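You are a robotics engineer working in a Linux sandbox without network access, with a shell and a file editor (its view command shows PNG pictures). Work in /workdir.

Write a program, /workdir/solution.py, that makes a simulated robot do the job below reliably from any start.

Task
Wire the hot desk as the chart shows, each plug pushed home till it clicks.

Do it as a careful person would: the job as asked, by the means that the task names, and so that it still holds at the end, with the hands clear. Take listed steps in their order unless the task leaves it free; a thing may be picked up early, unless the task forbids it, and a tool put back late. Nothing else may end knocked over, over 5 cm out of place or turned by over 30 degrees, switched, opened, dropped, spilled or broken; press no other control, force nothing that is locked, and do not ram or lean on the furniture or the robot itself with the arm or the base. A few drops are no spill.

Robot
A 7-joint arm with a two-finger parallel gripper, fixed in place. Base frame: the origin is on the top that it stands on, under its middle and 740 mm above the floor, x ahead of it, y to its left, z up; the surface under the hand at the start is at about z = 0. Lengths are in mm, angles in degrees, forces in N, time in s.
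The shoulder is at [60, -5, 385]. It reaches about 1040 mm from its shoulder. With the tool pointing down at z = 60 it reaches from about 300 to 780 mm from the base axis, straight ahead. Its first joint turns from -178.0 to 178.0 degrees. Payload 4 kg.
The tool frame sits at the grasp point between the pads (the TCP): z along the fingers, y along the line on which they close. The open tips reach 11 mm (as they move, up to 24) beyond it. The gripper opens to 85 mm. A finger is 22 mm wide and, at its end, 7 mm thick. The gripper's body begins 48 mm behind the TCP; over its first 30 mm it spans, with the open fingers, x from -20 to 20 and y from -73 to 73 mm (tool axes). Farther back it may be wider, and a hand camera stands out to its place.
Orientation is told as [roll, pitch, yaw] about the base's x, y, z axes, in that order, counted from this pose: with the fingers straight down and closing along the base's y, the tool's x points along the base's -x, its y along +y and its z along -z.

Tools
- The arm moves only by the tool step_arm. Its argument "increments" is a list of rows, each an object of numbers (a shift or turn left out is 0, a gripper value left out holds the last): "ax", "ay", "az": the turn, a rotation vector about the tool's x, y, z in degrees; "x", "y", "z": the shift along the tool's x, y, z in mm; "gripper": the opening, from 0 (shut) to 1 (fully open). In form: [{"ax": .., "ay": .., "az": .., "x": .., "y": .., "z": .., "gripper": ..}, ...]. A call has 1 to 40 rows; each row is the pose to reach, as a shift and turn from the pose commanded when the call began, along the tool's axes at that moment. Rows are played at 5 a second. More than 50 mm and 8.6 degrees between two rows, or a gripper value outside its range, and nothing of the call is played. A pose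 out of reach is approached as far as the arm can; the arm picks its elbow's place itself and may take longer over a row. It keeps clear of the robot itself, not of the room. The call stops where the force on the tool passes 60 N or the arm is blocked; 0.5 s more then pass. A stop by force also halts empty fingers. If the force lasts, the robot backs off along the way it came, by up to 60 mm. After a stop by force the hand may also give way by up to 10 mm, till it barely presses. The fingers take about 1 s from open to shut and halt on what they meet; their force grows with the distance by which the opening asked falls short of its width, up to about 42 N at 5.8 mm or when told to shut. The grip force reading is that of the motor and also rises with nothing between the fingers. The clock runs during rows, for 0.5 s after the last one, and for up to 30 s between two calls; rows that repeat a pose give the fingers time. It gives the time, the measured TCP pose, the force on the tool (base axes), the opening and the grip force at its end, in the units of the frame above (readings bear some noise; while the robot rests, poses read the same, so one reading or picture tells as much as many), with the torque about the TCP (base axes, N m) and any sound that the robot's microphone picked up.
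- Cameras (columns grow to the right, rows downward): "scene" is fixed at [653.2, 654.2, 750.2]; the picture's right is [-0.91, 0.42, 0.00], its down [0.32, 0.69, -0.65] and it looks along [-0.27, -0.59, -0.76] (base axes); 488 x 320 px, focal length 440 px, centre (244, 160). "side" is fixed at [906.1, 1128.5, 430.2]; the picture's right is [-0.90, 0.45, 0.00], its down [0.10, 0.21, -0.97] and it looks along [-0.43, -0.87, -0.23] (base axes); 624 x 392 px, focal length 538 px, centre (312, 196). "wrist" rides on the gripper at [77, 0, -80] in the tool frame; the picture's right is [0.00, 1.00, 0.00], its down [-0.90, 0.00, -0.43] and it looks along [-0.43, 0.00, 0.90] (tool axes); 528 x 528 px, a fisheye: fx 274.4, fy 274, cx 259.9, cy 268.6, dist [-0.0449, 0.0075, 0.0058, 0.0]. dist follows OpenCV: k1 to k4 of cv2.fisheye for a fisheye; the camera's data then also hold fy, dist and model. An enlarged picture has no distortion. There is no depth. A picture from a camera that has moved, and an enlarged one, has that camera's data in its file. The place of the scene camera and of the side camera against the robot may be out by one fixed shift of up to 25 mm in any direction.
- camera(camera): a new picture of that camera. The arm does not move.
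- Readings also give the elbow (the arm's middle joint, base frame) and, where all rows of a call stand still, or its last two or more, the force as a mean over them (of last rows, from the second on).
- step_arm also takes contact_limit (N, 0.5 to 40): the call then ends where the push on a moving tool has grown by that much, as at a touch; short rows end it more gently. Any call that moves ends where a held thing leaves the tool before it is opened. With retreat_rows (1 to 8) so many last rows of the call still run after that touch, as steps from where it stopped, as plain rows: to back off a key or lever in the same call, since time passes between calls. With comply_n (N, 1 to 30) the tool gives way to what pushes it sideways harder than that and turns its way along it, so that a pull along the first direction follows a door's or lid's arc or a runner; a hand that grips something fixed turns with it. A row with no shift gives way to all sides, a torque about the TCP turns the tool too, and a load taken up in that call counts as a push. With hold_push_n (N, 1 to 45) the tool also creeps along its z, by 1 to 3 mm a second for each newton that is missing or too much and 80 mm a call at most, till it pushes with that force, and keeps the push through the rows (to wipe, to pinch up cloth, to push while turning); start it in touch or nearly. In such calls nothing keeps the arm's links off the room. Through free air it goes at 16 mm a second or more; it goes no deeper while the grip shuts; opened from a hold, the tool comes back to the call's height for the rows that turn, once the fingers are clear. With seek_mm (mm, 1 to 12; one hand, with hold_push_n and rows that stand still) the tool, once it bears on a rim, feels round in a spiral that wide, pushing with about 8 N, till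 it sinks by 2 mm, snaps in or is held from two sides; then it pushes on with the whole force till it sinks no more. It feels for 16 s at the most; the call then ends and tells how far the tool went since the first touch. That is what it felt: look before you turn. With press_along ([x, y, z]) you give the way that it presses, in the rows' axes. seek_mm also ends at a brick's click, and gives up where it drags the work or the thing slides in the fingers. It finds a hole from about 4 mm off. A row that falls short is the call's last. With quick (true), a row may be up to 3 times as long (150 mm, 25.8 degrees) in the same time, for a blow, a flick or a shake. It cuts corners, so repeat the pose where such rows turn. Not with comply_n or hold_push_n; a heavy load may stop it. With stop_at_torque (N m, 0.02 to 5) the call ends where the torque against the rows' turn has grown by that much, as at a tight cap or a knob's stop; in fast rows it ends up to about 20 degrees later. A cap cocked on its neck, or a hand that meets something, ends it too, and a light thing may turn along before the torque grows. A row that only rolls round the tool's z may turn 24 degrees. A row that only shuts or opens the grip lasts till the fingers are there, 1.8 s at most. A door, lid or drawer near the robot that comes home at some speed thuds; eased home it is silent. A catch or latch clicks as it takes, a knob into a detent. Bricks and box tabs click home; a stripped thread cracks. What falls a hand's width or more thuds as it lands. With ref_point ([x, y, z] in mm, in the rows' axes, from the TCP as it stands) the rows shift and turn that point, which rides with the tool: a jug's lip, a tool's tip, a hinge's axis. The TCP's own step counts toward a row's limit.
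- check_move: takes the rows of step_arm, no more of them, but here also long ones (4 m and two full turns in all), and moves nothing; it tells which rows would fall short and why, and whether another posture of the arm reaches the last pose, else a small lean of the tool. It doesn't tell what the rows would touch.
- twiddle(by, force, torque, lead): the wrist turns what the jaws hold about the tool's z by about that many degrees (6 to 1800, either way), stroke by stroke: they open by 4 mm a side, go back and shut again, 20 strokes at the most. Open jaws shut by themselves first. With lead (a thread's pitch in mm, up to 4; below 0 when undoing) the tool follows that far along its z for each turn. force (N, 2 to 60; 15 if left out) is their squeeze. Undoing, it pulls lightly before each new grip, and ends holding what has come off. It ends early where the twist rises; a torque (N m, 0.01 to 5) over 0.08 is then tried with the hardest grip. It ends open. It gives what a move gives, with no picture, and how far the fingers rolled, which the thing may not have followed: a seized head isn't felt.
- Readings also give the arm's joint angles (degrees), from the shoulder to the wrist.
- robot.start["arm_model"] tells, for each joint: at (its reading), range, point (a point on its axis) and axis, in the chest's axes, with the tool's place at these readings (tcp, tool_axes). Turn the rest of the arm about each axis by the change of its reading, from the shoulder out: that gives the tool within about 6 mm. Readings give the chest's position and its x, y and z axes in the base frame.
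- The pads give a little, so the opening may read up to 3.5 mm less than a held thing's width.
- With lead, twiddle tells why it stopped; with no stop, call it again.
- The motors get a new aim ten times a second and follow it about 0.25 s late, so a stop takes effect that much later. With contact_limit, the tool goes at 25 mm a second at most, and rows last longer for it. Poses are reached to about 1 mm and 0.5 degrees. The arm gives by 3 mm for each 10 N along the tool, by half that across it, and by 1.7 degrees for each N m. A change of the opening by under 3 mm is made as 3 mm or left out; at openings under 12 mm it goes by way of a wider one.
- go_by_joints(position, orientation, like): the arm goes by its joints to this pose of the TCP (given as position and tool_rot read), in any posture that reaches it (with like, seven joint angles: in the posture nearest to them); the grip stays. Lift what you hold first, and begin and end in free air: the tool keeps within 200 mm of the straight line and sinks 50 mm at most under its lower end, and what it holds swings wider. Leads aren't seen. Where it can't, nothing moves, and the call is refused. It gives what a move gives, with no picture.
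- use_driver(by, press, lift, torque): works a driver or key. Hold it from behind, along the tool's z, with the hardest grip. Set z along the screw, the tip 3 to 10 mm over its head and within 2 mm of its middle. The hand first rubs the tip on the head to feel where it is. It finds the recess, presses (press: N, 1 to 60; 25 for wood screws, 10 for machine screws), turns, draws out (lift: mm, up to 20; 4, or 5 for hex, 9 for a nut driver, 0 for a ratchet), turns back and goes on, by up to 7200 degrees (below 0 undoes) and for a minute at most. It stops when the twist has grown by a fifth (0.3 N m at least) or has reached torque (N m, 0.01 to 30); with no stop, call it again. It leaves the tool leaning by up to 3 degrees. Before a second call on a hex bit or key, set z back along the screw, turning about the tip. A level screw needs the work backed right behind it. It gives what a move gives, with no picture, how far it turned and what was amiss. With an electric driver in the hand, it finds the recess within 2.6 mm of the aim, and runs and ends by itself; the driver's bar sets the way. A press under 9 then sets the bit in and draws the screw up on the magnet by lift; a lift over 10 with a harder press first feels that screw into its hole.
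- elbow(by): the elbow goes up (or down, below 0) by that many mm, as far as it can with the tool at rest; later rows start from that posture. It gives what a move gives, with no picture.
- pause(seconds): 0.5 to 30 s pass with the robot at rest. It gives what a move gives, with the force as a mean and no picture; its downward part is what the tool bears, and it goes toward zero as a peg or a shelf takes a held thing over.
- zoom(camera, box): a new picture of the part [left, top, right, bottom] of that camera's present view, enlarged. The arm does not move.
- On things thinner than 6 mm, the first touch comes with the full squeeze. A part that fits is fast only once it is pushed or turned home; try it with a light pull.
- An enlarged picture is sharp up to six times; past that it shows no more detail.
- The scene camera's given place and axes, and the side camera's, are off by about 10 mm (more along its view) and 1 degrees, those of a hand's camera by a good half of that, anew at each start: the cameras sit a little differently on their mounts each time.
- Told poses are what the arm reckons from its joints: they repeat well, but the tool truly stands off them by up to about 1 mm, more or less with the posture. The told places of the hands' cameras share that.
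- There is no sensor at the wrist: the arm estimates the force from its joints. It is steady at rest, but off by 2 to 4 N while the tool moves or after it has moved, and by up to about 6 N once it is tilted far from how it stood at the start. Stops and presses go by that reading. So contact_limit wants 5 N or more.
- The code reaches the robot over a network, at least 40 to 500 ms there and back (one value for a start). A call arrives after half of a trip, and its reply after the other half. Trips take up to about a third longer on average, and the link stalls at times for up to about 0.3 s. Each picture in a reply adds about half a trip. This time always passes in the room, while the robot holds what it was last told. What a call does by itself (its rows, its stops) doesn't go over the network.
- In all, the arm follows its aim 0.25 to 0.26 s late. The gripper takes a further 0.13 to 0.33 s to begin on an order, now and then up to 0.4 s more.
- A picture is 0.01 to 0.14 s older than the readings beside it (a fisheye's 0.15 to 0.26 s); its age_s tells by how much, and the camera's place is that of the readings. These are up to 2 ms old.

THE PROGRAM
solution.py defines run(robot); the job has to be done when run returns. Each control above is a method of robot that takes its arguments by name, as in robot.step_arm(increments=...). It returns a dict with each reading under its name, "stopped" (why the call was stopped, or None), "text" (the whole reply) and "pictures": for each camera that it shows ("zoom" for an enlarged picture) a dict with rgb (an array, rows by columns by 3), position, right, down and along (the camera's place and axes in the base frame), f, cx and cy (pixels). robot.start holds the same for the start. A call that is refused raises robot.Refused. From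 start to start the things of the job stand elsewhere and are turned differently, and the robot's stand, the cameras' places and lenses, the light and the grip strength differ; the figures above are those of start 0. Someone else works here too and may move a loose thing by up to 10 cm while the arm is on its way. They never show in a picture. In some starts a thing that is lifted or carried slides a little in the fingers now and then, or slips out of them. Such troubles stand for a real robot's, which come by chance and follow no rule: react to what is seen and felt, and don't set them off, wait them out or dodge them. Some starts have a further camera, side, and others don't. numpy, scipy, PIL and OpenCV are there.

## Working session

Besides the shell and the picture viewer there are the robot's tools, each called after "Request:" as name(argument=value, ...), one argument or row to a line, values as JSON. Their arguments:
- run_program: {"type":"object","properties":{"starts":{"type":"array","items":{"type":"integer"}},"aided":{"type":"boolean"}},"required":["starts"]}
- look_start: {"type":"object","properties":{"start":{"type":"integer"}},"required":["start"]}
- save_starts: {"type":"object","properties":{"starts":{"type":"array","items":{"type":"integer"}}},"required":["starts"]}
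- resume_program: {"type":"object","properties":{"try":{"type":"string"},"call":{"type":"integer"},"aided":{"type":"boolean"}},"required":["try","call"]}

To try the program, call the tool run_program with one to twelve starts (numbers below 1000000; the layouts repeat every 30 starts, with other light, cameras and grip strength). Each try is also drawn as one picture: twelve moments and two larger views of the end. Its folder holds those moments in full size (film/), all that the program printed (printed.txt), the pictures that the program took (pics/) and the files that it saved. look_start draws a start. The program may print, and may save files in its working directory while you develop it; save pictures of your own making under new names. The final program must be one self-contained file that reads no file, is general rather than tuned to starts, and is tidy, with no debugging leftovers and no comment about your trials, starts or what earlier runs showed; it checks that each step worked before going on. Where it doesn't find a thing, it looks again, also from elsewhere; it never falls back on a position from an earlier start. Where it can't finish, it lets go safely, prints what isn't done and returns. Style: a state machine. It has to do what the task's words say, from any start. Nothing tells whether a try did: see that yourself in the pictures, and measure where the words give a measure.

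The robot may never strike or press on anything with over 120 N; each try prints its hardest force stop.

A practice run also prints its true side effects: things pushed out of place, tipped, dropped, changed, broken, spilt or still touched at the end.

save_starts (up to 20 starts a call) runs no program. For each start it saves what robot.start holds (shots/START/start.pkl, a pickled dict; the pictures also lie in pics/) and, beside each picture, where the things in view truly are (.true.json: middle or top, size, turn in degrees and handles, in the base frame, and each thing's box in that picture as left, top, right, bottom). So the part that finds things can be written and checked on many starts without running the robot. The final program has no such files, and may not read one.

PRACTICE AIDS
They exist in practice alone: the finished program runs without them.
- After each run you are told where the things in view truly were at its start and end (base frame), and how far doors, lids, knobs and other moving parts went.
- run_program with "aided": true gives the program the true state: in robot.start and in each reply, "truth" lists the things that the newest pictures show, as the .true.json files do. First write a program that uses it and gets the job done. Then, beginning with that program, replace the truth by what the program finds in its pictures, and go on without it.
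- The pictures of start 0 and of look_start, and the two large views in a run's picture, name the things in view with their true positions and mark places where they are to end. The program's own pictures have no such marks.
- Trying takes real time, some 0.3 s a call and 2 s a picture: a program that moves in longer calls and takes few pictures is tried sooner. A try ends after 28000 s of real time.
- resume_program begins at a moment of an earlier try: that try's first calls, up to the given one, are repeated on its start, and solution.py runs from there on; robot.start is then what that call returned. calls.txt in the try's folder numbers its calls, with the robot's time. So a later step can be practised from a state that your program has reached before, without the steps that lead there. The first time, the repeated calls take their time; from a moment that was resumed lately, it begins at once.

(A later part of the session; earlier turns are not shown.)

```bash
cd /workdir && cat src/e_plan.py src/f_desk.py
```

```text
# ------------------------------------------------------------------ planning a pick and a carry

CORD_REACH = 330.0    # how far a plug may go from the socket that holds its other end
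CARRY_HEIGHT = 125.0
HOVER = 1.5           # the gap between a plug's tip and the socket before the push

# Where a plug is to go: the poses that will do, the socket (None for a place on the desk),
# and whether the plug is to stay there.
Goal = namedtuple("Goal", "poses socket final")
# A way to take a plug: the tool's pose, and the finger gap to come with.
Grasp = namedtuple("Grasp", "tool opening")
# One pick and carry: the postures lead from above the cords to just before the grasp.
# With no goal, the lead is to be hoisted and laid out anew.
Plan = namedtuple("Plan", "grasp postures goal")


def rolled(T, angle):
    return T @ pose(axes=turn([angle, 0, 0]))


def grip_pose(angle, below):
    """The tool's pose in a plug's frame.

    The fingers slant forward by the angle from the -z axis, and their lower corner lies so far
    below the plug's axis.  The nose stays free, and the camera looks down on it.
    """
    c, s, _ = level(angle)
    axes = np.column_stack([(c, 0, s), (0, -1, 0), (s, 0, -c)])
    corner = np.array([10 - 2 * FINGER_HALF * c, 0, -below])
    return pose(corner - axes @ (-FINGER_HALF, 0, FINGER_TIP), axes)


def upright_face(T):
    """A plug's pose, rolled so that its uppermost face is z; and whether that is a narrow one."""
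    quarter = max(range(4), key=lambda k: rolled(T, 90 * k)[2, 2])
    return rolled(T, 90 * quarter), quarter % 2 == 1


def lying_grasps(T, kind, space, any_way):
    """Ways to take a lying plug, best first; those for any way only serve to move it.

    The space is the free width on its left and right: up to any cord, and up to any thick thing.
    """
    face, narrow = upright_face(T)
    width, height = kind.body[:0:-1] if narrow else kind.body[1:]
    roll = np.degrees(np.arctan2(face[2, 1], face[2, 2]))
    askew = roll - (np.clip(roll, -10, 10) if abs(roll) > 5 else 0)
    face = rolled(face, -askew)
    width = (width, height, 0) @ level(abs(askew))
    below = min(face[2, 3], height / 2 + 3) - 1.5
    deep = min(space[0]) > 10.5
    left, right = np.clip(np.array(space[0 if deep else 1]) - 8.5, 2.5, 7.0)
    ways = [(angle, 0, 0, 0) for angle in (55, 60, 48, 42)]
    if any_way:
        ways = sorted(product((5, 25, 42, 55), (0, 14, -14, 28, -28), (0, 12, -12, 24, -24), (0, 180)),
                      key=lambda way: way[0] / 60 + abs(way[1]) / 14 + abs(way[2]) / 10)
    for angle, swing, lean, flip in ways:
        opening = width + left + right + 26 * level(abs(swing))[1] + height * level(abs(lean))[1]
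        aside = pose((0, (left - right) / 2, 0), turn([0, 0, swing + flip]) @ turn([lean, 0, 0]))
        tool = face @ aside @ grip_pose(angle, below)
        tips = place_in(tool, hand_balls(opening)[:, :3])[:, 2].min()
        least = 1.5 if deep or lean else 4.5
        yield Grasp(shifted(tool, max(0.0, least - tips) * UP), opening)


def standing_grasps(T, kind):
    """Ways to take a plug that stands in a socket."""
    for angle, quarter in product((60, 75, 90, 50), range(4)):
        c, s, _ = level(angle)
        grip = pose((-1, 0, 0)) @ grip_pose(angle, FINGER_HALF * s + 6 * c)
        yield Grasp(rolled(T, 90 * quarter) @ grip, kind.body[1 + quarter % 2] + 16)


def held_pose(plug, tool):
    """The pose that a plug takes in the tool's frame once the fingers have squared it."""
    T = inverse(tool) @ plug
    axes = T[:3, :3]
    across = max((sign * axes[:, k] for sign in (-1, 1) for k in (1, 2)), key=lambda v: v[1])
    axis = np.cross(across, (0, 1, 0))
    return pose(T[:3, 3] * (1, 0, 1), Rotation.from_rotvec(
        axis / max(np.linalg.norm(axis), 1e-9) * np.arccos(min(across[1], 1))).as_matrix() @ axes)


def carry_ways(start, end, closing, detours):
    """Runs of plug poses from start to end, each with a penalty.

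    The plug swings round the vertical on its way to a detour, and tips over before or after.
    The closing axis of the fingers is given in the plug's frame.
    """
    short = wrap(bearing(end[:3, :3] @ closing) - bearing(start[:3, :3] @ closing))
    for swing, penalty in ((short, 0), (short - np.copysign(360, short), 6)):
        tipping = turn_vector((turn([0, 0, swing]) @ start[:3, :3]).T @ end[:3, :3])
        tips = (0.3, 0.6, 0.0) if abs(swing) < 150 else (0.0, 0.3)
        for out, tip, height in product(detours, tips, (end[2, 3], end[2, 3] + 70)):
            def key(place, z, swung, tipped):
                return np.array([*place[:2], z, swung, tipped])

            a, b = start[:3, 3], end[:3, 3]
            keys = [key(a, a[2], 0, 0), key(a, max(a[2], height - 30), 0, 0.8 * tip),
                    key(b + out, height, 1, tip), key(b, b[2], 1, 1)]
            units = np.array([35, 35, 35, 12 / max(abs(swing), 1), 12 / max(np.linalg.norm(tipping), 1)])
            steps = np.vstack([np.linspace(p, q, 2 + int(np.abs((q - p) / units).max()))[1:]
                               for p, q in zip(keys, keys[1:])])
            yield penalty, [pose(k[:3], turn([0, 0, k[3] * swing]) @ start[:3, :3] @ turn(k[4] * tipping))
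                            for k in steps]


def plan_carry(room, lead_in, hold, end, anchor, joints=None):
    """The postures for taking a held plug from the last tool pose of lead_in to above its end.

    Returns (cost, postures of lead_in, postures of the carry), or None.
    """
    to_tool = inverse(hold)
    to_socket = end[2, 0] < -0.95
    detours = [-out * room.row[:3, 1] for out in ((130, 60, 210) if to_socket else (0, 60))]
    start = lead_in[-1] @ hold
    above = pose((*end[:2, 3], CARRY_HEIGHT if to_socket else end[2, 3] + 50), end[:3, :3])
    descent = [T @ to_tool for T in between(above, end, 30, 10)]
    if (joint_path(descent, room)[1] is None or room.hand_clearance(descent, 30.0, False).min() < 1
            or joint_path(lead_in, room, joints)[1] is None):
        return None
    best = None
    for penalty, plugs in carry_ways(start, above, hold[1, :3], detours):
        if best and best[0] < 0.6 * len(plugs) + penalty:
            break
        if anchor is not None:
            taut = np.linalg.norm([T[:3, 3] - anchor for T in [start] + plugs], axis=1)
            if taut.max() > max(CORD_REACH, taut[0] + 10):
                continue
        tools = [T @ to_tool for T in plugs]
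        free = room.hand_clearance(tools, 16.0)
        if np.any(free < np.minimum(6 + 5 * np.arange(len(tools)), 18)):
            continue
        cost, path = joint_path(lead_in + tools + descent, room, joints)
        if path is not None and (best is None or cost + penalty < best[0]):
            best = (cost + penalty, path[:len(lead_in)], path[len(lead_in):-len(descent)])
    return best

# ------------------------------------------------------------------ what is known about the desk

# The part of the desk where leads are looked for, in the row's frame.
DESK_ALONG, DESK_ACROSS = np.arange(-150.0, 780), np.arange(-470.0, -26)
LANES = (-110, -150, -190, -240)   # where leads may be laid down


class Plug:
    """A plug that lies on the desk or is in a socket."""

    def __init__(self, colour, T, socket=None, clutter=0.0):
        self.colour, self.kind, self.pose = colour, kind_of(colour), T
        self.socket, self.clutter = socket, clutter
        self.space = ((20.0, 20.0), (20.0, 20.0))

    def approach(self, tool):
        """Where the fingers stand just before they take the plug."""
        return backed(tool, 45, 0) if self.socket else backed(tool, 20, 25)

    def lifted(self, tool):
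        return backed(tool, 0, 45) if self.socket else backed(tool, 8, 32)


class Desk:
    """Where the sockets and the plugs are, and the plans that follow from that."""

    def __init__(self, room, row):
        self.room, self.row, self.front = room, row, -row[:3, 1]
        self.sockets = {name: place_in(row, (port.along, 0, port.height))
                        for name, port in PORTS.items()}
        self.home = {}           # the plugs that have clicked in, by socket
        self.standing = {}       # the plugs that stand in sockets without being home, by socket
        self.loose = []          # the plugs last seen lying on the desk
        self.maps = None         # the last survey's likeness maps
        self.tries = []          # the places where the hand has gone for a plug
        self.good_places = {}    # whether a plug laid at a place could be taken to its socket

    def in_row(self, T):
        return inverse(self.row) @ T

    def tries_at(self, T):
        return sum(np.linalg.norm(T[:3, 3] - place) < 20 for place in self.tries)

    def clutter_at(self, colour, x, y, heading):
        return clutter_round(self.maps, colour, x - DESK_ALONG[0], y - DESK_ACROSS[0], heading)

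    def sort_out(self, spots):
        """Keep the likeliest of the (score, plug) spots as the loose plugs; the lowest score."""
        self.loose, scores = [], []
        for score, plug in sorted(spots, key=lambda spot: -spot[0]):
            same = [other.pose for other in self.loose if other.colour == plug.colour]
            if (score > 0.5 and len(same) < self.missing(plug.colour)
                    and all(gap(T, plug.pose)[0] > 20 for T in same)):
                self.loose.append(plug)
                scores.append(score)
        return min(scores, default=1) * (len(scores) == sum(map(self.missing, CHART)))

    # ---- the sockets

    def seat(self, socket, depth, roll=0):
        """The pose of a plug whose tip is so deep in a socket."""
        kind = KINDS[PORTS[socket].kind]
        height = kind.body[0] / 2 + kind.nose[0] - depth
        return rolled(frame(self.sockets[socket] + height * UP, -UP, self.front), roll)

    def rise(self, T, socket):
        """How far a plug at this pose is from being fully in."""
        return T[2, 3] - self.sockets[socket][2] - KINDS[PORTS[socket].kind].body[0] / 2

    def fill(self, socket, colour, T):
        seated = shifted(T, -self.rise(T, socket) * UP)
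        self.standing.pop(socket, None)
        self.home[socket] = Plug(colour, seated, socket)
        self.room.add(socket, seated, (-14, 13), (-8, 8), (-7, 7))

    def empty(self, socket):
        self.home.pop(socket, None)
        self.standing.pop(socket, None)
        self.room.remove(socket)

    def open_sockets(self, colour):
        return [socket for socket in CHART[colour] if socket not in self.home]

    def missing(self, colour):
        """How many of a lead's plugs are in no socket."""
        standing = sum(plug.colour == colour for plug in self.standing.values())
        return len(self.open_sockets(colour)) - standing

    def anchor(self, colour):
        """Where the lead is held fast, if one of its plugs is home."""
        filled = [socket for socket in CHART[colour] if socket in self.home]
        return self.sockets[filled[0]] + 40 * UP if filled else None

    def within_reach(self, socket):
        """Whether a plug taken from the desk can go into this socket without a change of grip."""
        return postures(self.seat(socket, 0) @ grip_pose(55, 5), self.room)[1].min() < 0.9

    def awkward_sockets(self, colour):
        """The lead's open sockets that need a change of grip; they are filled first."""
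        return [socket for socket in self.open_sockets(colour) if not self.within_reach(socket)]

    def parking_sockets(self, colour):
        """The free sockets in which a plug of this lead could stand while the grip is changed."""
        kind = PORTS[CHART[colour][0]].kind
        return [s for s, port in PORTS.items() if port.kind == kind and self.within_reach(s)
                and s not in self.home and s not in self.standing]

    def reserved(self, socket, colour):
        """Whether another lead still needs this socket for a change of grip."""
        return any(self.awkward_sockets(other) and self.parking_sockets(other) == [socket]
                   for other in CHART if other != colour)

    # ---- where a plug may go

    def socket_goal(self, socket, final=True):
        rolls = range(0, 360, 30) if PORTS[socket].kind == "barrel" else (0, 180)
        return Goal([self.seat(socket, -HOVER, roll) for roll in rolls], socket, final)

    def goals(self, plug):
        """Where to take a plug, best first: its socket, or one where the grip can be changed."""
        ends, awkward = self.open_sockets(plug.colour), self.awkward_sockets(plug.colour)
        if plug.socket in ends and not awkward:
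            ends = [plug.socket]
        elif plug.socket:
            ends = [plug.socket] if plug.socket in awkward else awkward[:1] or ends
        elif awkward:
            free = sorted(self.parking_sockets(plug.colour),
                          key=lambda s: abs(PORTS[s].along - PORTS[awkward[0]].along))
            return [self.socket_goal(socket, final=False) for socket in free]
        else:
            ends.sort(key=lambda s: -PORTS[s].along * self.in_row(plug.pose)[0, 0])
        return [self.socket_goal(s) for s in ends if not self.reserved(s, plug.colour)
                and (s == plug.socket or s not in self.standing)]

    def place(self, x, y, heading):
        return Goal([self.row @ pose((x, y, 6), turn([0, 0, heading]))], None, False)

    def places(self, plug, headings):
        """Free places on the desk for a plug, with one of these headings; the nearest first."""
        now = bearing(self.in_row(plug.pose)[:3, 0])
        anchor = self.anchor(plug.colour)
        places = []
        for x, y, heading in product(range(40, 600, 40), LANES, headings):
            goal = self.place(x, y, heading)
            distance = gap(goal.poses[0], plug.pose)[0]
            pull = 0 if anchor is None else np.linalg.norm(goal.poses[0][:3, 3] - anchor)
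            if pull < CORD_REACH - 30 and distance > 35:
                places.append((distance / 100 + abs(wrap(heading - now)) / 60
                               + 20 * self.clutter_at(plug.colour, x, y, heading), goal))
        return [goal for _, goal in sorted(places, key=lambda place: place[0])]

    def better_places(self, plug):
        """A few places on the desk from which the plug could be taken to its socket."""
        headings = []
        for goal in self.places(plug, (0, -30, -60, 180, 210, 240)):
            laid = Plug(plug.colour, goal.poses[0])
            heading = round(bearing(laid.pose[:3, 0]))
            key = (plug.colour, *self.home, *self.standing, *laid.pose[:2, 3].round(), heading)
            if headings.count(heading) < 2:
                if key not in self.good_places:
                    self.good_places[key] = bool(self.make_plan(laid, self.goals(laid)))
                if self.good_places[key]:
                    headings.append(heading)
                    yield goal

    def lane_ends(self, colour):
        """Places for a plug that leave room for the whole lead behind it; the freest first."""
        def clutter(end):
            (x, heading), y = end
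            return sum(self.clutter_at(colour, x - back * level(heading)[0], y, heading)
                       for back in (0, 340, 370)) + abs(y - LANES[1]) / 4000

        ends = product(((500, 0), (110, 180), (440, 0), (170, 180)), LANES)
        return [self.place(x, y, heading) for (x, heading), y in sorted(ends, key=clutter)]

    def ends(self, goal, kind, hold):
        """The poses of a goal that suit a grip, best first."""
        to_tool = inverse(hold)
        if goal.socket:
            return sorted(goal.poses, key=lambda T: (T @ to_tool)[:3, 0] @ -self.front)[:5]
        upright = max((rolled(goal.poses[0], roll) for roll in range(0, 360, 10)),
                      key=lambda T: place_in(T @ to_tool, (20, 0, -100))[2])
        ends = []
        for dip in (0, 25, 50):
            axes = turn(dip * np.cross(UP, upright[:3, 0])) @ upright[:3, :3]
            T = resting(pose(upright[:3, 3], axes), kind)
            fingers = place_in(T @ to_tool, hand_balls(kind.body[1] + 14)[:, :3])[:, 2].min()
            ends.append(shifted(T, (3 - min(fingers - 1, 0)) * UP))
        return ends

    # ---- how to take it there

    def grasps(self, plug, any_way):
        """The best few ways to take a plug, each with the tool's poses down from above the cords."""
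        def way_in(grasp):
            before = plug.approach(grasp.tool)
            if self.room.hand_clearance([before, grasp.tool], grasp.opening, False).min() > 1.5:
                for entry in ways_out(before, CORD_HEIGHT):
                    poses = chain([entry, before])
                    if (self.room.hand_clearance(poses, grasp.opening).min() > 1.5
                            and joint_path(poses + [grasp.tool], self.room)[1] is not None):
                        return poses
            return None

        grasps = (standing_grasps(plug.pose, plug.kind) if plug.socket
                  else lying_grasps(plug.pose, plug.kind, plug.space, any_way))
        return list(islice(((grasp, way) for grasp in grasps if (way := way_in(grasp))), 14))

    def carry_plan(self, plug, hold, goal, lead_in, joints=None):
        """A way for a held plug to a goal: (its end pose, cost, lead-in, postures), or None."""
        for end in self.ends(goal, plug.kind, hold):
            way = plan_carry(self.room, lead_in, hold, end, self.anchor(plug.colour), joints)
            if way:
                return (end, *way)
        return None

    def make_plan(self, plug, goals, any_way=False):
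        """Choose a grasp and a goal for a plug: a Plan, or None."""
        grasps = self.grasps(plug, any_way)
        for goal in goals if grasps else ():
            options = []
            for grasp, way_in in grasps:
                lead_in = way_in + chain([grasp.tool, plug.lifted(grasp.tool)])
                way = self.carry_plan(plug, held_pose(plug.pose, grasp.tool), goal, lead_in)
                if way:
                    options.append((way[1], Plan(grasp, way[2][:len(way_in)], goal)))
                if len(options) > (3 if plug.socket else 0):
                    break
            if options:
                return min(options, key=lambda option: option[0])[1]
        return None

    def direct_plan(self, plug):
        return self.make_plan(plug, self.goals(plug))

    def detour_plan(self, plug):
        return self.make_plan(plug, self.better_places(plug), any_way=True)

    def aside_plan(self, plug):
        return self.make_plan(plug, self.places(plug, (0, 180))[:20])

    def hoist_plan(self, plug):
        for grasp, way_in in self.grasps(plug, any_way=True):
            lead_in = way_in + chain([grasp.tool, plug.lifted(grasp.tool)])
            path = joint_path(lead_in, self.room)[1]
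            if path is not None:
                return Plan(grasp, path[:len(way_in)], None)
        return None

    def handles(self, colour):
        """The plugs by which a lead could be hoisted."""
        for plugs in (self.home.values(), [*self.standing.values(), *self.loose]):
            plugs = [plug for plug in plugs if plug.colour == colour]
            if plugs:
                return sorted(plugs, key=lambda plug: self.tries_at(plug.pose))
        return []

    def blockers(self, colour):
        """The plugs that fill every socket in which this lead could have its grip changed."""
        if (not self.awkward_sockets(colour) or self.parking_sockets(colour)
                or any(plug.kind == kind_of(colour) for plug in self.standing.values())):
            return []
        return [plug for socket, plug in self.home.items()
                if plug.kind == kind_of(colour) and self.within_reach(socket)]

    def difficulty(self, plug):
        """Leads that need a change of grip go first, and a lead that is half in is finished."""
        ends, awkward = self.open_sockets(plug.colour), self.awkward_sockets(plug.colour)
        here = self.in_row(plug.pose)
        score = 6 * plug.clutter + 0.7 * self.tries_at(plug.pose) + 3 * len(ends) - here[1, 3] / 500
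        if plug.socket:
            return score - 12
        if awkward:
            towards = PORTS[awkward[0]].along - np.mean([PORTS[s].along for s in ends])
            score -= 3.0 if here[0, 0] * towards < 0 else 4.0
        return score

    def drag_way(self, plug):
        """How to drag a lying plug: (postures to above it, tool's pose on it, shift), or None."""
        here = plug.pose[:3, 3] * (1, 1, 0)
        near_devices = self.in_row(plug.pose)[1, 3] > -90
        pull = 50 * (self.front if near_devices else unit(place_in(self.row, (300, -150, 0)) - here))
        leans = [turn(lean * self.row[:3, 0]) @ -UP for lean in (0, 12, 25)]
        leans += [unit(k * unit(here) - UP) for k in (0.5, 0.9)]
        for out, down, heading in product((0, 4, 8), leans, (0, 180, 30, -30, 90, -90)):
            across = np.cross(down, level(bearing(self.front) + heading))
            tool = frame(here + out * self.front + 11 * UP, np.cross(across, down), down)
            tool = backed(tool, FINGER_TIP, 0)
            poses = chain([shifted(tool, 130 * UP), shifted(tool, 20 * UP)])
            stroke = chain([tool, shifted(tool, pull)])
            if not plug.socket and self.room.hand_clearance(poses + stroke, 0.0).min() > 2:
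                path = joint_path(poses + stroke, self.room)[1]
                if path is not None:
                    return path[:len(poses)], tool, pull
        return None
```

```bash
cd /workdir && cat src/g_job.py
```

```text
# ------------------------------------------------------------------ the state machine

MOST_SETBACKS = 30
MOST_PICKS = 70
PATIENCE = 6       # how many picks a lead gets for one click before it is laid out anew
HANGING = 440.0    # from this height a lead hangs clear of the desk


class Job:
    """Each state is a method that does one step, checks it and returns the next state."""

    def __init__(self, robot):
        self.arm = Arm(robot)
        self.room = self.arm.room
        self.row = self.desk = None
        self.setbacks = 0
        self.picks = dict.fromkeys(CHART, 0)   # for each lead, since its last click
        self.pressed = set()     # the sockets whose plugs were given a second push
        self.heeded = 0          # how many of the sounds heard have been dealt with
        self.plug = None         # the plug being worked on
        self.planners = ()       # the kinds of plan that may be made for it
        self.plan = None
        self.views = []          # the close pictures of it
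        self.hold = None         # its pose in the tool's frame while it is held
        self.end = None          # where it is being carried

    def run(self):
        state = self.find_devices
        while state and self.setbacks < MOST_SETBACKS + 5:
            snapshot(self, state)  # DEV
            try:
                state = state()
            except (Setback, self.arm.robot.Refused, ValueError) as trouble:
                print(f"{state.__name__}: {trouble}")
                trace(trouble)  # DEV
                self.setbacks += 1
                state = self.recover
        if state:
            self.arm.fingers(30)
        missing = [f"{colour} lead at {socket}" for colour, ends in CHART.items()
                   for socket in ends if self.desk is None or socket not in self.desk.home]
        print("Not done: " + ", ".join(missing) if missing else "All plugs are home.")

    # ---- finding the sockets

    def find_devices(self):
        """Look down on the desk from several places until the row of sockets shows."""
        arm, views = self.arm, []
        arm.move(shifted(arm.pose, max(0, 400 - arm.pose[2, 3]) * UP), mm=40, opening=30)
        for direction, top in ((22, 22), (40, 130), (0, 270), (-25, 0), (65, 65)):
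            target = 540 * level(direction)
            if arm.try_aim(target, [UP, UP - 0.2 * level(direction)], 520, 20,
                           top + np.arange(-30, 31, 15)):
                views += [arm.zoom(target + side * arm.pose[:3, 1], 270) for side in (-170, 170)]
                score, self.row = find_row(views)
                log('row', score, self.row[:3, 3], bearing(self.row[:3, 0]), arm.joints)  # DEV
                if score > 0.6:
                    self.room.furnish(self.row)
                    return self.measure_sockets
        raise Setback("the sockets are not in sight")

    def measure_sockets(self):
        """Sight the sockets from many sides, which also calibrates the camera's mount."""
        arm, sightings, misses = self.arm, [], [np.inf]
        looks = [(150, (0, -0.25, 1), 90), (380, (0, -0.6, 1), 90), (380, (-0.3, -0.1, 1), 0),
                 (150, (0.2, -0.2, 1), 180), (280, (0, -0.3, 1), 270), (80, (0, -0.6, 1), 45),
                 (420, (0.2, -0.3, 1), 180), (300, (0, -0.9, 1), 270)]
        for look, (along, outward, top) in enumerate(looks):
            row = self.row
            headings = bearing(row[:3, 0]) + top + np.arange(-30, 31, 15)
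            if not arm.try_aim(place_in(row, (along, 0, 35)), [row[:3, :3] @ outward], 320, 14,
                               headings):
                continue
            for middle, radius in ((82, 110), (325, 105), (490, 60)):
                if abs(middle - along) < 220:
                    view = arm.zoom(place_in(row, (middle, 0, 35)), radius)
                    sightings += sight_sockets(view, row, look, 21)
            if len(sightings) > 3:
                arm.drift, arm.mount_error, self.row, misses = adjust(sightings, row)
        log('drift', arm.drift, 'looks', len({s[1] for s in sightings}), 'miss', round(np.median(misses), 2), round(max(misses), 2), 'row', self.row[:3, 3], round(bearing(self.row[:3, 0]), 2))  # DEV
        if len({sighting[1] for sighting in sightings}) < 3 or np.median(misses) > 0.6:
            raise Setback("the sockets do not show well enough")
        self.room.furnish(self.row)
        self.desk = Desk(self.room, self.row)
        return self.survey

    # ---- choosing a plug

    def plan_view(self, view, plane, xs, ys):
        """Likeness maps of a lattice of points, without what hand and devices hide."""
        points = lattice(plane, xs, ys)
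        valid = clear_of_hand(view, points) & ~self.room.hidden(view.eye, plane, xs, ys)
        if valid.mean() < 0.02:
            return dict.fromkeys(CHART, np.zeros(valid.shape, np.float32))
        return likeness_maps(view.colours(points), 1 / (xs[1] - xs[0]), valid)

    def spot_on_desk(self, view):
        """The plugs that seem to lie on the desk in a picture, each with a score."""
        desk, plane, xs, ys = self.desk, self.row @ pose((0, 0, 9)), DESK_ALONG, DESK_ACROSS
        maps, spots = self.plan_view(view, plane, xs, ys), []
        for colour in CHART:
            desk.maps[colour] = np.maximum(desk.maps[colour], maps[colour])
            for score, x, y, heading in spot_plugs(maps[colour], kind_of(colour)):
                T = plane @ pose((xs[x], ys[y], 0), turn([0, 0, heading]))
                plug = Plug(colour, T, clutter=clutter_round(maps, colour, x, y, heading))
                spots.append((score - 0.08 * desk.tries_at(T), plug))
        return spots

    def survey(self):
        """Find the plugs that lie on the desk, from more places if some do not show."""
        arm, desk, row = self.arm, self.desk, self.row
        if len(desk.home) == 2 * len(CHART) or arm.heard("pop", self.heeded):
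            return self.verify
        desk.maps, desk.loose = dict.fromkeys(CHART, 0), []
        lengthwise = bearing(desk.front) + np.array([0, 20, -20, 180, 160, 200])
        outwards = [UP + k * row[:3, 0] for k in (0, -0.2, 0.2, -0.4)]
        spots, looks = [], 0
        for above, targets, radius in ((290, (70, 290, 510), 200), (520, (520,), 260),
                                       (80, (80,), 260), (300, (300,), 260)):
            if not arm.try_aim(place_in(row, (above, -180, 0)), outwards, 480, 22,
                               lengthwise if len(targets) > 1 else range(0, 360, 20)):
                continue
            looks += 1
            for along in targets:
                spots += self.spot_on_desk(arm.zoom(place_in(row, (along, -180, 0)), radius))
            if desk.sort_out(spots) > 0.78:
                break
        for plug in desk.loose: log('  spot', plug.colour, desk.in_row(plug.pose)[:2, 3].round(), round(bearing(desk.in_row(plug.pose)[:3, 0])), round(float(plug.clutter), 2))  # DEV
        if not looks:
            raise Setback("the desk cannot be looked at")
        for colour in CHART:
            if desk.missing(colour) == 1 and all(plug.colour != colour for plug in desk.loose):
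                log('  astray', colour)  # DEV
                self.picks[colour] += PATIENCE if looks > 1 else 2
        return self.choose

    def begin(self, plug, *planners):
        """Take up a plug if the first of the planners finds a way."""
        self.plug, self.planners, self.plan = plug, planners, planners[0](plug)
        if not self.plan: log('  no plan', planners[0].__name__, plug.colour, self.desk.in_row(plug.pose)[:2, 3].round(), round(bearing(self.desk.in_row(plug.pose)[:3, 0])))  # DEV
        return self.plan is not None

    def begin_hoist(self, colour):
        return any(self.begin(plug, self.desk.hoist_plan) for plug in self.desk.handles(colour))

    def choose(self):
        """Pick the plug to deal with next, and the way to deal with it."""
        desk = self.desk
        if len(desk.tries) >= MOST_PICKS:
            return self.finish
        for colour in filter(desk.open_sockets, CHART):
            if any(self.begin(plug, desk.aside_plan) for plug in desk.blockers(colour)):
                return self.inspect
            if self.picks[colour] >= PATIENCE and self.begin_hoist(colour):
                return self.inspect
        options = [(desk.difficulty(plug) + 0.9 * detour, detour, plug)
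                   for plug in [*desk.standing.values(), *desk.loose] if desk.goals(plug)
                   for detour in (False, True)]
        for _, detour, plug in sorted(options, key=lambda option: option[0]):
            self.plug = plug
            if desk.tries_at(plug.pose) % 3 == 2 and desk.drag_way(plug):
                return self.drag
            if not detour:
                if self.begin(plug, desk.direct_plan, desk.detour_plan):
                    return self.inspect
            elif self.begin(plug, desk.detour_plan):
                self.planners = (desk.direct_plan, desk.detour_plan)
                return self.inspect
            elif desk.drag_way(plug):
                return self.drag
            elif self.begin_hoist(plug.colour):
                return self.inspect
        raise Setback("no plug can be taken to its socket")

    def count_try(self):
        self.desk.tries.append(self.plug.pose[:3, 3])
        self.picks[self.plug.colour] += 1

    def drag(self):
        """Press the shut fingers on a plug that they cannot get round, and draw it into the open."""
        arm = self.arm
        self.count_try()
        way, tool, pull = self.desk.drag_way(self.plug)
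        arm.fingers(0)
        arm.travel(way[:1])
        arm.follow(way)
        arm.settle(shifted(tool, 20 * UP))
        arm.move(shifted(tool, -4 * UP), contact_limit=5)
        log('  drag touch', self.plug.colour, tip_height(arm.pose), arm.force)  # DEV
        arm.play(between(arm.pose, shifted(arm.pose, pull), 4, 1), hold_push_n=6,
                 press_along=(-arm.pose[2, :3]).tolist())
        log('  dragged', tip_height(arm.pose), arm.force, arm.stopped)  # DEV
        arm.move(shifted(arm.pose, 40 * UP), contact_limit=15)
        arm.fingers(30)
        return self.survey

    # ---- taking a plug

    def inspect_standing(self):
        arm, desk, plug = self.arm, self.desk, self.plug
        mouth = desk.sockets[plug.socket]
        slants = np.roll((0, -0.5, 0.5, -1), 1 - desk.tries_at(plug.pose))
        arm.aim(plug.pose[:3, 3], [desk.front + UP + k * self.row[:3, 0] for k in slants], 230, 10,
                near=self.plan.postures[0])
        self.views = [arm.zoom(plug.pose[:3, 3], 40)]
        found, share = fit_standing(self.views, plug.colour, plug.pose, mouth, (0, 9, -9, 18, -18))
        if share > 0.5:
            plug.pose = found
        elif self.shows_empty(self.views[0], plug.socket) or desk.tries_at(plug.pose) > 3:
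            desk.empty(plug.socket)
        return share

    def inspect_lying(self):
        arm, plug, near = self.arm, self.plug, self.plan.postures[0]
        ahead = plug.pose[:3, 0]
        arm.aim(plug.pose[:3, 3], [UP - k * ahead for k in (0.15, 0.4, -0.2, 0.7)], 250, 10,
                near=near)
        view = arm.zoom(plug.pose[:3, 3], 55)
        plane, span = pose((*plug.pose[:2, 3], 9)), np.arange(-75.0, 76)
        spots = spot_plugs(self.plan_view(view, plane, span, span)[plug.colour], plug.kind)
        if not spots:
            raise Setback(f"the {plug.colour} plug is no longer there")
        _, x, y, heading = min(spots, key=lambda spot: np.hypot(span[spot[1]], span[spot[2]]))
        plug.pose = plane @ pose((span[x], span[y], -2), turn([0, 0, heading]))
        ahead, side = plug.pose[:3, :2].T
        side = side if side @ self.desk.front > 0 else -side
        arm.aim(plug.pose[:3, 3], [UP + j * side - k * ahead for k in (0.15, 0.6)
                                   for j in (0.55, -0.55)], 250, 10, near=near)
        self.views = [view, arm.zoom(plug.pose[:3, 3], 40)]
        plug.pose, share = fit_lying(self.views, plug.colour, plug.pose)
        plane = frame((*plug.pose[:2, 3], 5), plug.pose[:3, 0] * (1, 1, 0), UP)
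        plug.space = free_widths(self.plan_view(view, plane, SPAN, SPAN), plug.kind)
        return share

    def inspect(self):
        """Measure the plug from near by, and see how much room the fingers have."""
        plug = self.plug
        self.count_try()
        share = self.inspect_standing() if plug.socket else self.inspect_lying()
        log('  inspect', plug.colour, plug.socket or '', round(share, 2), self.desk.in_row(plug.pose)[:3, 3], round(bearing(self.desk.in_row(plug.pose)[:3, 0])), np.degrees(np.arcsin(plug.pose[2, :2])), np.round(plug.space, 1).tolist())  # DEV
        dump('inspect', self.views, plug.colour, plug.pose)  # DEV
        if share <= 0.5:
            raise Setback(f"the {plug.colour} plug does not show clearly")
        self.plan = next(filter(None, (planner(plug) for planner in self.planners)), None)
        if self.plan is None:
            raise Setback(f"the {plug.colour} plug cannot be taken as it lies")
        log('  plan', self.plan.goal[1:] if self.plan.goal else 'HOIST', self.row[:3, :3].T @ self.plan.grasp.tool[:3, 2])  # DEV
        return self.take

    def take(self):
        """Bring the fingers round the plug, shut them and lift it."""
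        arm, plug, grasp = self.arm, self.plug, self.plan.grasp
        arm.fingers(grasp.opening)
        arm.travel(self.plan.postures[:1])
        arm.follow(self.plan.postures)
        arm.settle(plug.approach(grasp.tool))
        arm.rest()
        view = arm.zoom(plug.pose[:3, 3], 35)
        if plug.socket:
            found, share = fit_plug(self.views + [view], plug.colour, plug.pose,
                                    (2, 1, 1, 3, 5, 5), mouth=self.desk.sockets[plug.socket])
        else:
            narrow = upright_face(plug.pose)[1]
            spread = (3, 0.1, 3, 0.3, 3, 0.1) if narrow else (3, 3, 0.1, 0.3, 0.1, 3)
            found, share = fit_plug([view], plug.colour, plug.pose, spread)
        log('  last look', round(share, 2), (inverse(plug.pose) @ found)[:3, 3], turn_vector((inverse(plug.pose) @ found)[:3, :3]))  # DEV
        dump('last', [view], plug.colour, found)  # DEV
        if share < 0.45:
            raise Setback(f"the {plug.colour} plug has moved")
        tool = shifted(grasp.tool, found[:3, 3] - plug.pose[:3, 3])
        plug.pose = found
        if not arm.move(tool, contact_limit=10):
            raise Setback(f"the fingers met something beside the {plug.colour} plug")
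        arm.fingers(0)
        if not plug.kind.body[2] - 1.5 < arm.opening < np.hypot(*plug.kind.body[1:]) + 1:
            log('  opening', arm.opening)  # DEV
            raise Setback(f"the fingers did not close on the {plug.colour} plug alone")
        hold = held_pose(plug.pose, arm.pose)
        if (plug.socket and self.plan.goal and self.plan.goal.socket == plug.socket
                and self.desk.rise(plug.pose, plug.socket) < plug.kind.nose[0] - 4):
            self.hold, self.end = hold, plug.pose
            self.pressed.add(plug.socket)
            return self.push_home
        if not arm.move(plug.lifted(arm.pose), contact_limit=25):
            arm.move(tool, contact_limit=10)
            raise Setback(f"the {plug.colour} plug does not come up")
        self.hold = hold
        self.desk.empty(plug.socket)
        if self.plan.goal is None:
            return self.hoist
        self.check_hold()
        return self.carry

    def holding(self):
        return self.hold is not None and self.arm.opening > self.plug.kind.body[2] - 3

    def check_hold(self):
        """See that the plug is still in the fingers, and allow for any slide or roll."""
        arm, colour = self.arm, self.plug.colour
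        arm.rest()
        if not self.holding():
            raise Setback(f"the {colour} plug has slipped out")
        view = arm.zoom(place_in(arm.pose @ self.hold, (4, 0, 0)), 36)
        slid, roll, share = fit_held(view, colour, self.hold, arm.opening)
        log('  hold', round(arm.opening, 1), round(share, 2), round(slid, 1), round(roll), true_hold(arm.pose @ self.hold, colour))  # DEV
        dump('hold', [view], colour, view.hand @ self.hold @ pose((slid, 0, 0), turn([roll, 0, 0])))  # DEV
        self.hold = self.hold @ pose((slid * (abs(slid) > 1.2), 0, 0),
                                     turn([roll * (abs(roll) > 3), 0, 0]))
        if self.plan.goal.socket and (share < 0.4 or abs(slid) > 7):
            raise Setback(f"the {colour} plug has shifted far in the fingers")
        return roll

    def plan_carry(self, goal):
        """The postures that take the held plug to above a goal, or None."""
        arm = self.arm
        way = self.desk.carry_plan(self.plug, self.hold, goal, [arm.pose], arm.joints)
        if way:
            self.plan, self.end = self.plan._replace(goal=goal), way[0]
        return way and way[3]

    def carry(self):
        """Take the plug to above its goal."""
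        way = self.plan_carry(self.plan.goal)
        if way is None:
            raise Setback(f"no free way for the {self.plug.colour} plug")
        self.arm.follow(way)
        return self.insert if self.plan.goal.socket else self.lay_down

    # ---- putting a plug down

    def hoist(self):
        """Lift the held plug until its lead hangs free, and lay the lead out on the open desk."""
        arm, desk, plug = self.arm, self.desk, self.plug
        self.picks[plug.colour] = 0
        x, y, _ = desk.in_row(arm.pose)[:3, 3]
        arm.hover(place_in(self.row, (np.clip(x, 80, 520), np.clip(y, -200, -40), HANGING)))
        for socket in CHART[plug.colour]:
            desk.standing.pop(socket, None)
        for goal in desk.lane_ends(plug.colour):
            for end in desk.ends(goal, plug.kind, self.hold):
                tool = end @ inverse(self.hold)
                descent = chain([shifted(tool, 130 * UP), shifted(tool, 50 * UP), tool])
                joints = joint_path(descent, self.room)[1]
                if joints is not None and self.room.hand_clearance(descent, 30.0, False).min() > 5:
                    behind = end[:3, 3] - 280 * goal.poses[0][:3, 0]
                    arm.hover(np.array([*behind[:2], HANGING]), joints[0])
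                    arm.travel(joints[:1])
                    arm.follow(joints[:-2])
                    self.plan, self.end = self.plan._replace(goal=goal), end
                    return self.lay_down
        raise Setback(f"no place to lay the {plug.colour} lead")

    def put_back(self):
        """Find a place on the desk for the held plug."""
        arm, desk = self.arm, self.desk
        arm.move(shifted(arm.pose, max(0, 90 - tip_height(arm.pose)) * UP), contact_limit=25)
        held = Plug(self.plug.colour, arm.pose @ self.hold)
        for goal in [*desk.better_places(held), *desk.places(held, range(0, 360, 45))[:60]]:
            if self.plan_carry(goal) is not None:
                return self.carry
        self.plan = self.plan._replace(goal=desk.lane_ends(held.colour)[0])
        return self.hoist

    def lay_down(self):
        """Lower the held plug until it rests, to take it anew."""
        self.arm.move(shifted(self.end, -2 * UP) @ inverse(self.hold), contact_limit=8)
        return self.release

    def withdraw(self):
        """Draw the open fingers back from their work, then away from the sockets and up."""
        arm, start = self.arm, self.arm.pose
        outs = (110, 50, 0) if self.desk.in_row(start)[1, 3] > -25 else (0,)
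        least = min(self.room.hand_clearance(start, arm.opening) - 1, 2)
        for out, (back, up) in product(outs, ((50, 0), (25, 25), (0, 40))):
            clear = backed(start, back, up)
            for T in ways_out(shifted(clear, out * self.desk.front), CORD_HEIGHT):
                poses = chain([start, clear, T])
                if (self.room.hand_clearance(poses, arm.opening).min() > least
                        and joint_path(poses, self.room, arm.joints)[1] is not None):
                    done = arm.move(clear, contact_limit=12) and arm.move(T, contact_limit=12)
                    if not done: log('  withdraw stopped', arm.stopped, arm.force)  # DEV
                    return
        log('  retreat')  # DEV
        arm.retreat()

    def release(self):
        """Let go and get clear."""
        self.arm.fingers(self.arm.opening + 14)
        self.hold = None
        self.withdraw()
        self.desk.loose = []
        return self.choose if self.desk.standing else self.survey

    # ---- plugging in

    def depth(self):
        """How deep the held plug's tip is in its socket, by the arm's readings."""
        rise = self.desk.rise(self.arm.pose @ self.hold, self.plan.goal.socket)
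        return self.plug.kind.nose[0] - rise

    def press(self, T, force, **options):
        """Go to a pose while pushing straight down."""
        self.arm.play(between(self.arm.pose, T, 20, 4) + [T] * 7, hold_push_n=force,
                      press_along=(-self.arm.pose[2, :3]).tolist(), **options)

    def insert(self):
        """Lower the plug with a light push, and feel round if its nose lands on the rim."""
        arm, plug, (_, socket, final) = self.arm, self.plug, self.plan.goal
        entered = 0.28 * plug.kind.nose[0]
        for aside in (0, 3, -3):
            start = self.end @ pose((0, 0, aside))
            if not arm.move(shifted(start, 12 * UP) @ inverse(self.hold), contact_limit=15):
                raise Setback(f"something is in the way above {socket}")
            if abs(self.check_hold()) > 15:
                return self.carry
            arm.move(start @ inverse(self.hold), contact_limit=8)
            aimed = arm.pose
            self.press(aimed, 9)
            log('  light', socket, round(self.depth(), 1), (inverse(self.end) @ arm.pose @ self.hold)[1:3, 3])  # DEV
            if self.depth() > entered:
                self.press(shifted(arm.pose, (arm.pose - aimed)[:3, 3] * (1, 1, 0)), 9)
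            else:
                self.press(arm.pose, 9, seek_mm=5)
                log('  seek', round(self.depth(), 1), (inverse(self.end) @ arm.pose @ self.hold)[1:3, 3], str(arm.stopped)[17:170])  # DEV
            if self.depth() > entered:
                return self.push_home if final else self.park
            arm.move(shifted(arm.pose, 8 * UP), contact_limit=30)
        raise Setback(f"the {plug.colour} plug does not find {socket}")

    def park(self):
        """Leave the plug standing in the socket, short of its latch, to take it with another grip."""
        arm, socket = self.arm, self.plan.goal.socket
        for force in (12, 14):
            if self.depth() < 0.6 * self.plug.kind.nose[0]:
                self.press(arm.pose, force)
        log('  parked', round(self.depth(), 1))  # DEV
        self.desk.standing[socket] = Plug(self.plug.colour, arm.pose @ self.hold, socket)
        return self.release

    def push_home(self):
        """Push the plug straight in until it clicks; if it sticks, rock it to and fro."""
        arm, plug, socket = self.arm, self.plug, self.plan.goal.socket
        since = len(arm.sounds)
        pivot = pose(self.desk.sockets[socket], arm.pose[:3, :3])
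        from_pivot = inverse(pivot) @ arm.pose
        for force, angle in [(16, 0), (22, 0), (25, 0), (25, 3), (25, -3), (25, 6), (25, -6),
                             (25, 9), (25, -9), (31, 0), (31, 3), (31, -3)]:
            T = pivot @ pose(axes=turn([0, angle, 0])) @ from_pivot
            T[2, 3] = arm.pose[2, 3]
            self.press(T, force)
            if force > 16: log('  push', socket, force, angle, round(self.depth(), 1), arm.sounds[since:], (inverse(self.end) @ arm.pose @ self.hold)[1:3, 3])  # DEV
            clicked_before = plug.socket == socket and force > 22
            if arm.heard("snap", since) or clicked_before and self.depth() > plug.kind.nose[0]:
                self.press(arm.pose, 20)
                self.desk.fill(socket, plug.colour, self.end)
                self.picks[plug.colour] = 0
                return self.release
            if not self.holding():
                break
        raise Setback(f"the {plug.colour} plug does not click into {socket}")

    # ---- checking the work

    def shows_empty(self, view, socket):
        near = pose(self.desk.sockets[socket], self.row[:3, :3])
        return find_socket(view, socket, near, 4) is not None

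    def is_home(self, T, socket):
        return self.desk.rise(T, socket) < (2.2 if socket in self.pressed else 1.2)

    def look_at(self, plug):
        """Where a plug that has clicked in stands now, or None if it has left its socket."""
        arm, desk = self.arm, self.desk
        mouth, fits = desk.sockets[plug.socket], []
        for slant in (None, 0, -0.5, 0.5):
            if slant is not None and not arm.try_aim(
                    mouth, [desk.front + k * UP + slant * self.row[:3, 0] for k in (0.8, 1.3, 2)],
                    270, 10):
                continue
            camera = arm.pose @ arm.mount
            ray = unit(mouth - camera[:3, 3])
            if ray @ camera[:3, 2] < 0.85 or ray[2] < -0.92 or ray @ desk.front > -0.3:
                continue
            view = arm.zoom(plug.pose[:3, 3], 38)
            if self.shows_empty(view, plug.socket):
                return None
            T, share = fit_standing([view], plug.colour, plug.pose, mouth, (0,))
            log('  seen', plug.socket, slant, round(share, 2), round(desk.rise(T, plug.socket), 1))  # DEV
            dump('seen', [view], plug.colour, T)  # DEV
            if share > 0.55 and self.is_home(T, plug.socket):
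                return T
            fits.append((T, share))
        T, share = best_fit(fits, 0) if fits else (plug.pose, 1)
        return T if share > 0.55 else plug.pose if share > 0.25 else None

    def verify(self):
        """See that the plugs are still home, and take up again any that is not."""
        desk = self.desk
        self.heeded = len(self.arm.sounds)
        for socket, plug in sorted(desk.home.items(), key=lambda item: PORTS[item[0]].along):
            T = self.look_at(plug)
            if T is None or not self.is_home(T, socket):
                print(f"The {plug.colour} plug has come loose from {socket}.")
                desk.empty(socket)
                if T is not None:
                    desk.standing[socket] = Plug(plug.colour, T, socket)
        if len(desk.home) < 2 * len(CHART) or self.arm.heard("pop", self.heeded):
            return self.survey
        return self.finish

    def finish(self):
        """Leave the hand open and high over the front of the desk."""
        if self.desk:
            self.arm.hover(place_in(self.row, (280, -200, 350)))
        return None

    def recover(self):
        """After a setback: put down what is held, get the hand clear and look again."""
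        arm = self.arm
        if self.holding():
            if self.plan.goal is None or self.plan.goal.socket:
                return self.put_back
            if self.desk.in_row(arm.pose)[1, 3] < -50:
                arm.move(shifted(arm.pose, (20 - tip_height(arm.pose)) * UP), contact_limit=8)
        self.hold = None
        arm.fingers(max(arm.opening, 30))
        if self.desk and arm.is_low():
            self.withdraw()
        if self.setbacks >= MOST_SETBACKS:
            return self.finish
        return self.survey if self.desk else self.find_devices


def run(robot):
    Job(robot).run()
```

```bash
cd /workdir && cat src/dev_log.py build.sh res.sh lg.sh show.py lib.py; ls runs; nproc
```

```text
import pickle, time
np.set_printoptions(precision=2, suppress=True, linewidth=200)
_n = [0]
def dump(tag, views, colour, *poses):
    _n[0] += 1
    pickle.dump((tag, [v.__dict__ for v in views], colour, poses), open(f'd{_n[0]:03d}_{tag}.pkl', 'wb'))
_out = open('log.txt', 'w')
_calls = [0]
def log(*a):
    print(f'[{time.process_time():.0f} c{_calls[0]}]', *a, file=_out, flush=True)
_print = print
def print(*a, **k):
    if 'file' in k: return _print(*a, **k)
    _print(*a, **k); _print(f'!! c{_calls[0]}', *a, file=_out, flush=True)
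_truth = [[]]
class Spy:
    def __init__(s, robot): s._r = robot; s.start = robot.start; s.Refused = robot.Refused
    def __getattr__(s, name):
        def call(**k):
            _calls[0] += 1
            r = getattr(s._r, name)(**k)
            if name == 'zoom': _truth[0] = r.get('truth') or []
            if r.get('heard') and 'snap' not in str(r['heard']): log('   heard', r['heard'], name)
            if r.get('stopped') and (name != 'step_arm' or not ('contact_limit' in k or 'seek_mm' in k) or '60' in str(r['stopped'])): log('   stopped', name, str(r['stopped'])[:110], r.get('force'))
            return r
        return call
def true_hold(T, colour):
    k = kind_of(colour); c = place_in(T, ((k.nose[0] - 10) / 2, 0, 0))
    ts = [t for t in _truth[0] if t['name'] == colour + ' plug']
    if not ts: return ''
    t = min(ts, key=lambda t: np.linalg.norm(c - t['centre']))
    return f"TRUE {((np.array(t['centre']) - c) @ T[:3, :3]).round(1)} tilt {t['tilt']} exp {np.degrees(np.arccos(-T[2, 0])):.0f}"
import traceback
def trace(e):
    if not isinstance(e, Setback): log(''.join(traceback.format_exception(e))[-900:])
def plain(p): return dict(p.__dict__, kind=None)
def snapshot(job, state):
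    log('>', state.__name__)
    if state.__name__ in ('survey', 'verify') and job.desk:
        d = job.desk
        arm = {k: v for k, v in job.arm.__dict__.items() if k not in ('robot', 'room', 'wide')}
        pickle.dump((state.__name__, job.row, job.picks, job.heeded, d.tries, [plain(p) for p in d.home.values()], [plain(p) for p in d.standing.values()], arm, job.arm.wide.__dict__), open(f's{_calls[0]}.pkl', 'wb'))
RESUME = None
def tweak(job): pass
def run(robot):
    if not RESUME:
        return Job(Spy(robot)).run()
    name, row, picks, heeded, tries, home, standing, a, wide = pickle.load(open(RESUME, 'rb'))
    _calls[0] = int(RESUME.split('/s')[-1][:-4])
    spy = Spy(robot)
    w = View.__new__(View); w.__dict__.update(wide)
    class Stub: start = {'pictures': {'wrist': dict(rgb=w.rgb, right=[1, 0, 0], down=[0, 1, 0], along=[0, 0, 1], position=[0, 0, 0], f=1, cx=0, cy=0)}, 'position': [0, 0, 0], 'tool_rot': [0, 0, 0], 'joint angles': [0] * 7, 'gripper_width': 0, 'force': [0, 0, 0], 'stopped': None}
    job = Job(Stub); job.arm.__dict__.update(a); job.arm.wide = w; job.arm.robot = spy
    job.row, job.picks, job.heeded = row, picks, heeded
    job.room.furnish(row); job.desk = Desk(job.room, row); job.desk.tries = tries
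    for p in home: job.desk.fill(p['socket'], p['colour'], p['pose'])
    for p in standing: job.desk.standing[p['socket']] = Plug(p['colour'], p['pose'], p['socket'])
    job.find_devices = getattr(job, name)
    tweak(job)
    job.run()
#!/bin/bash
cd /workdir
if [ "$1" = final ]; then cat src/[a-z]_*.py | grep -v '# DEV$' > solution.py; else cat src/[a-z]_*.py src/dev_log.py $1 > solution.py; fi
python3 -m py_compile solution.py && wc -l solution.py
#!/bin/bash
# res.sh RUN CALL
cd /workdir; echo "RESUME = '/workdir/runs/$1/s$2.pkl'" > /tmp/res.py; ./build.sh /tmp/res.py
#!/bin/bash
grep -v -E 'spot|\] >|\] cal|\] row|last look' /workdir/runs/$1/log.txt | grep -v -E "${3:-XXX}" | sed -E 's/^\[[0-9]+ (c[0-9]+)\] +/\1 /; s/:? it sank and bears again.*/ ok/; s/  +/ /g; s/\[ /[/g; s/ \]/]/g; s/\[\[20.0, 20.0\], \[20.0, 20.0\]\]//; s/([0-9]\.[0-9])[0-9]+/\1/g; s/\. / /g; s/ None$//; s/ tilt.*//' | cut -c1-${2:-130}
from lib import *
ims=[]
for f in sys.argv[3:]:
    tag,vs,c,poses=pickle.load(open(f,'rb'))
    for d in vs:
        im=draw(mkview(d),poses[0],c,int(sys.argv[2])); cv2.putText(im,f[-26:-4],(2,12),0,.45,(255,0,0)); ims.append(im)
sheet(ims,int(sys.argv[1]),'v/c.png')
import glob,pickle,sys,json,time
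src=''.join(open(f).read() for f in sorted(glob.glob('/workdir/src/[a-z]_*.py')))
exec(compile(src,'ALL','exec'))
from PIL import Image
np.set_printoptions(precision=2,suppress=True,linewidth=200)
def mkview(d):
    v=View.__new__(View); v.__dict__.update(d); return v
def draw(view,T,colour,size=None):
    im=np.clip(view.rgb*(110/np.median(view.rgb)),0,255).astype(np.uint8); im=cv2.resize(im,None,fx=2,fy=2,interpolation=cv2.INTER_CUBIC)
    p,n,r,parts=outline(view,T,kind_of(colour)); m,s=outline_pixels(view,T,p,n,r)
    out,w=find_edges(view,None if T[2,3]>20 and colour in ('white','black') else CONTRAST[colour],m,n,s,parts,0.5)
    for a,b,c,o,ww in zip(m,n,s,out,w):
        t=b[::-1]*[1,-1]*c*0.6
        cv2.line(im,tuple(np.round((2*(a-t)-.5)*16).astype(int)),tuple(np.round((2*(a+t)-.5)*16).astype(int)),(0,255,0) if abs(o)<.3 and ww>.15 else (255,0,0),1,cv2.LINE_AA,4)
    c=2*view.pixels(T[:3,3]+T[:3,0]*2); h=int(min(2*s.mean()*30,520))
    c=np.clip(c,h,im.shape[0]-h).astype(int)
    return cv2.resize(im[c[1]-h:c[1]+h,c[0]-h:c[0]+h],(size or 400,)*2,interpolation=cv2.INTER_AREA)
def sheet(ims,cols,out):
    h=max(i.shape[0] for i in ims); w=max(i.shape[1] for i in ims)
    W=np.zeros((h*((len(ims)+cols-1)//cols),w*cols,3),np.uint8)
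    for k,i in enumerate(ims): W[k//cols*h:k//cols*h+i.shape[0],k%cols*w:k%cols*w+i.shape[1]]=i
    Image.fromarray(W).save(out)
def log(*a): print(*a)
def dump(*a): pass
class FakeRobot:
    class Refused(Exception): pass
    def __init__(s,st): s.start=pickle.load(open(f'/workdir/shots/{st}/start.pkl','rb'))
def mock(st,x,y,b):
    j=Job(FakeRobot(st)); j.row=frame((x,y,0),level(b),UP); j.room.furnish(j.row); j.desk=Desk(j.room,j.row)
    j.desk.maps={c:np.zeros((len(DESK_ACROSS),len(DESK_ALONG)),np.float32) for c in CHART}
    return j
def why(room,T,opening,desk=False):
    balls=hand_balls(opening); P=place_in(T,balls[:,:3]); out=[]
    for n,(A,m,h) in room.boxes.items():
        b=np.abs((P-m)@A)-h; d=np.linalg.norm(np.maximum(b,0),axis=1)+np.minimum(b.max(axis=1),0)-balls[:,3]
        out.append((round(d.min(),1),n,balls[d.argmin()].round().tolist()))
    return min(out)
def truth_plugs(st):
    T={}
    for f in glob.glob(f'/workdir/shots/{st}/pics/*.true.json'):
        for t in json.load(open(f))['things']:
            if 'plug' in t['name']: T[tuple(t['centre'])]=t
    return [Plug(t['name'].split()[0],frame(t['centre'],level(t['yaw']+90),UP)) for t in T.values()]
003_start0
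004_start0
005_start0
006_start0
007_start0
008_start0
009_start0
010_start0
011_start12
011_start21
012_start0
012_start21
013_start0
013_start21
014_start21
015_start21
016_start0
016_start21
017_start0
017_start21
017_start3
018_start21
019_start1
019_start12
019_start2
019_start3
019_start4
019_start5
019_start6
019_start8
020_start1
020_start12
020_start5
020_start6
021_start1
021_start12
021_start21
021_start8
2
```

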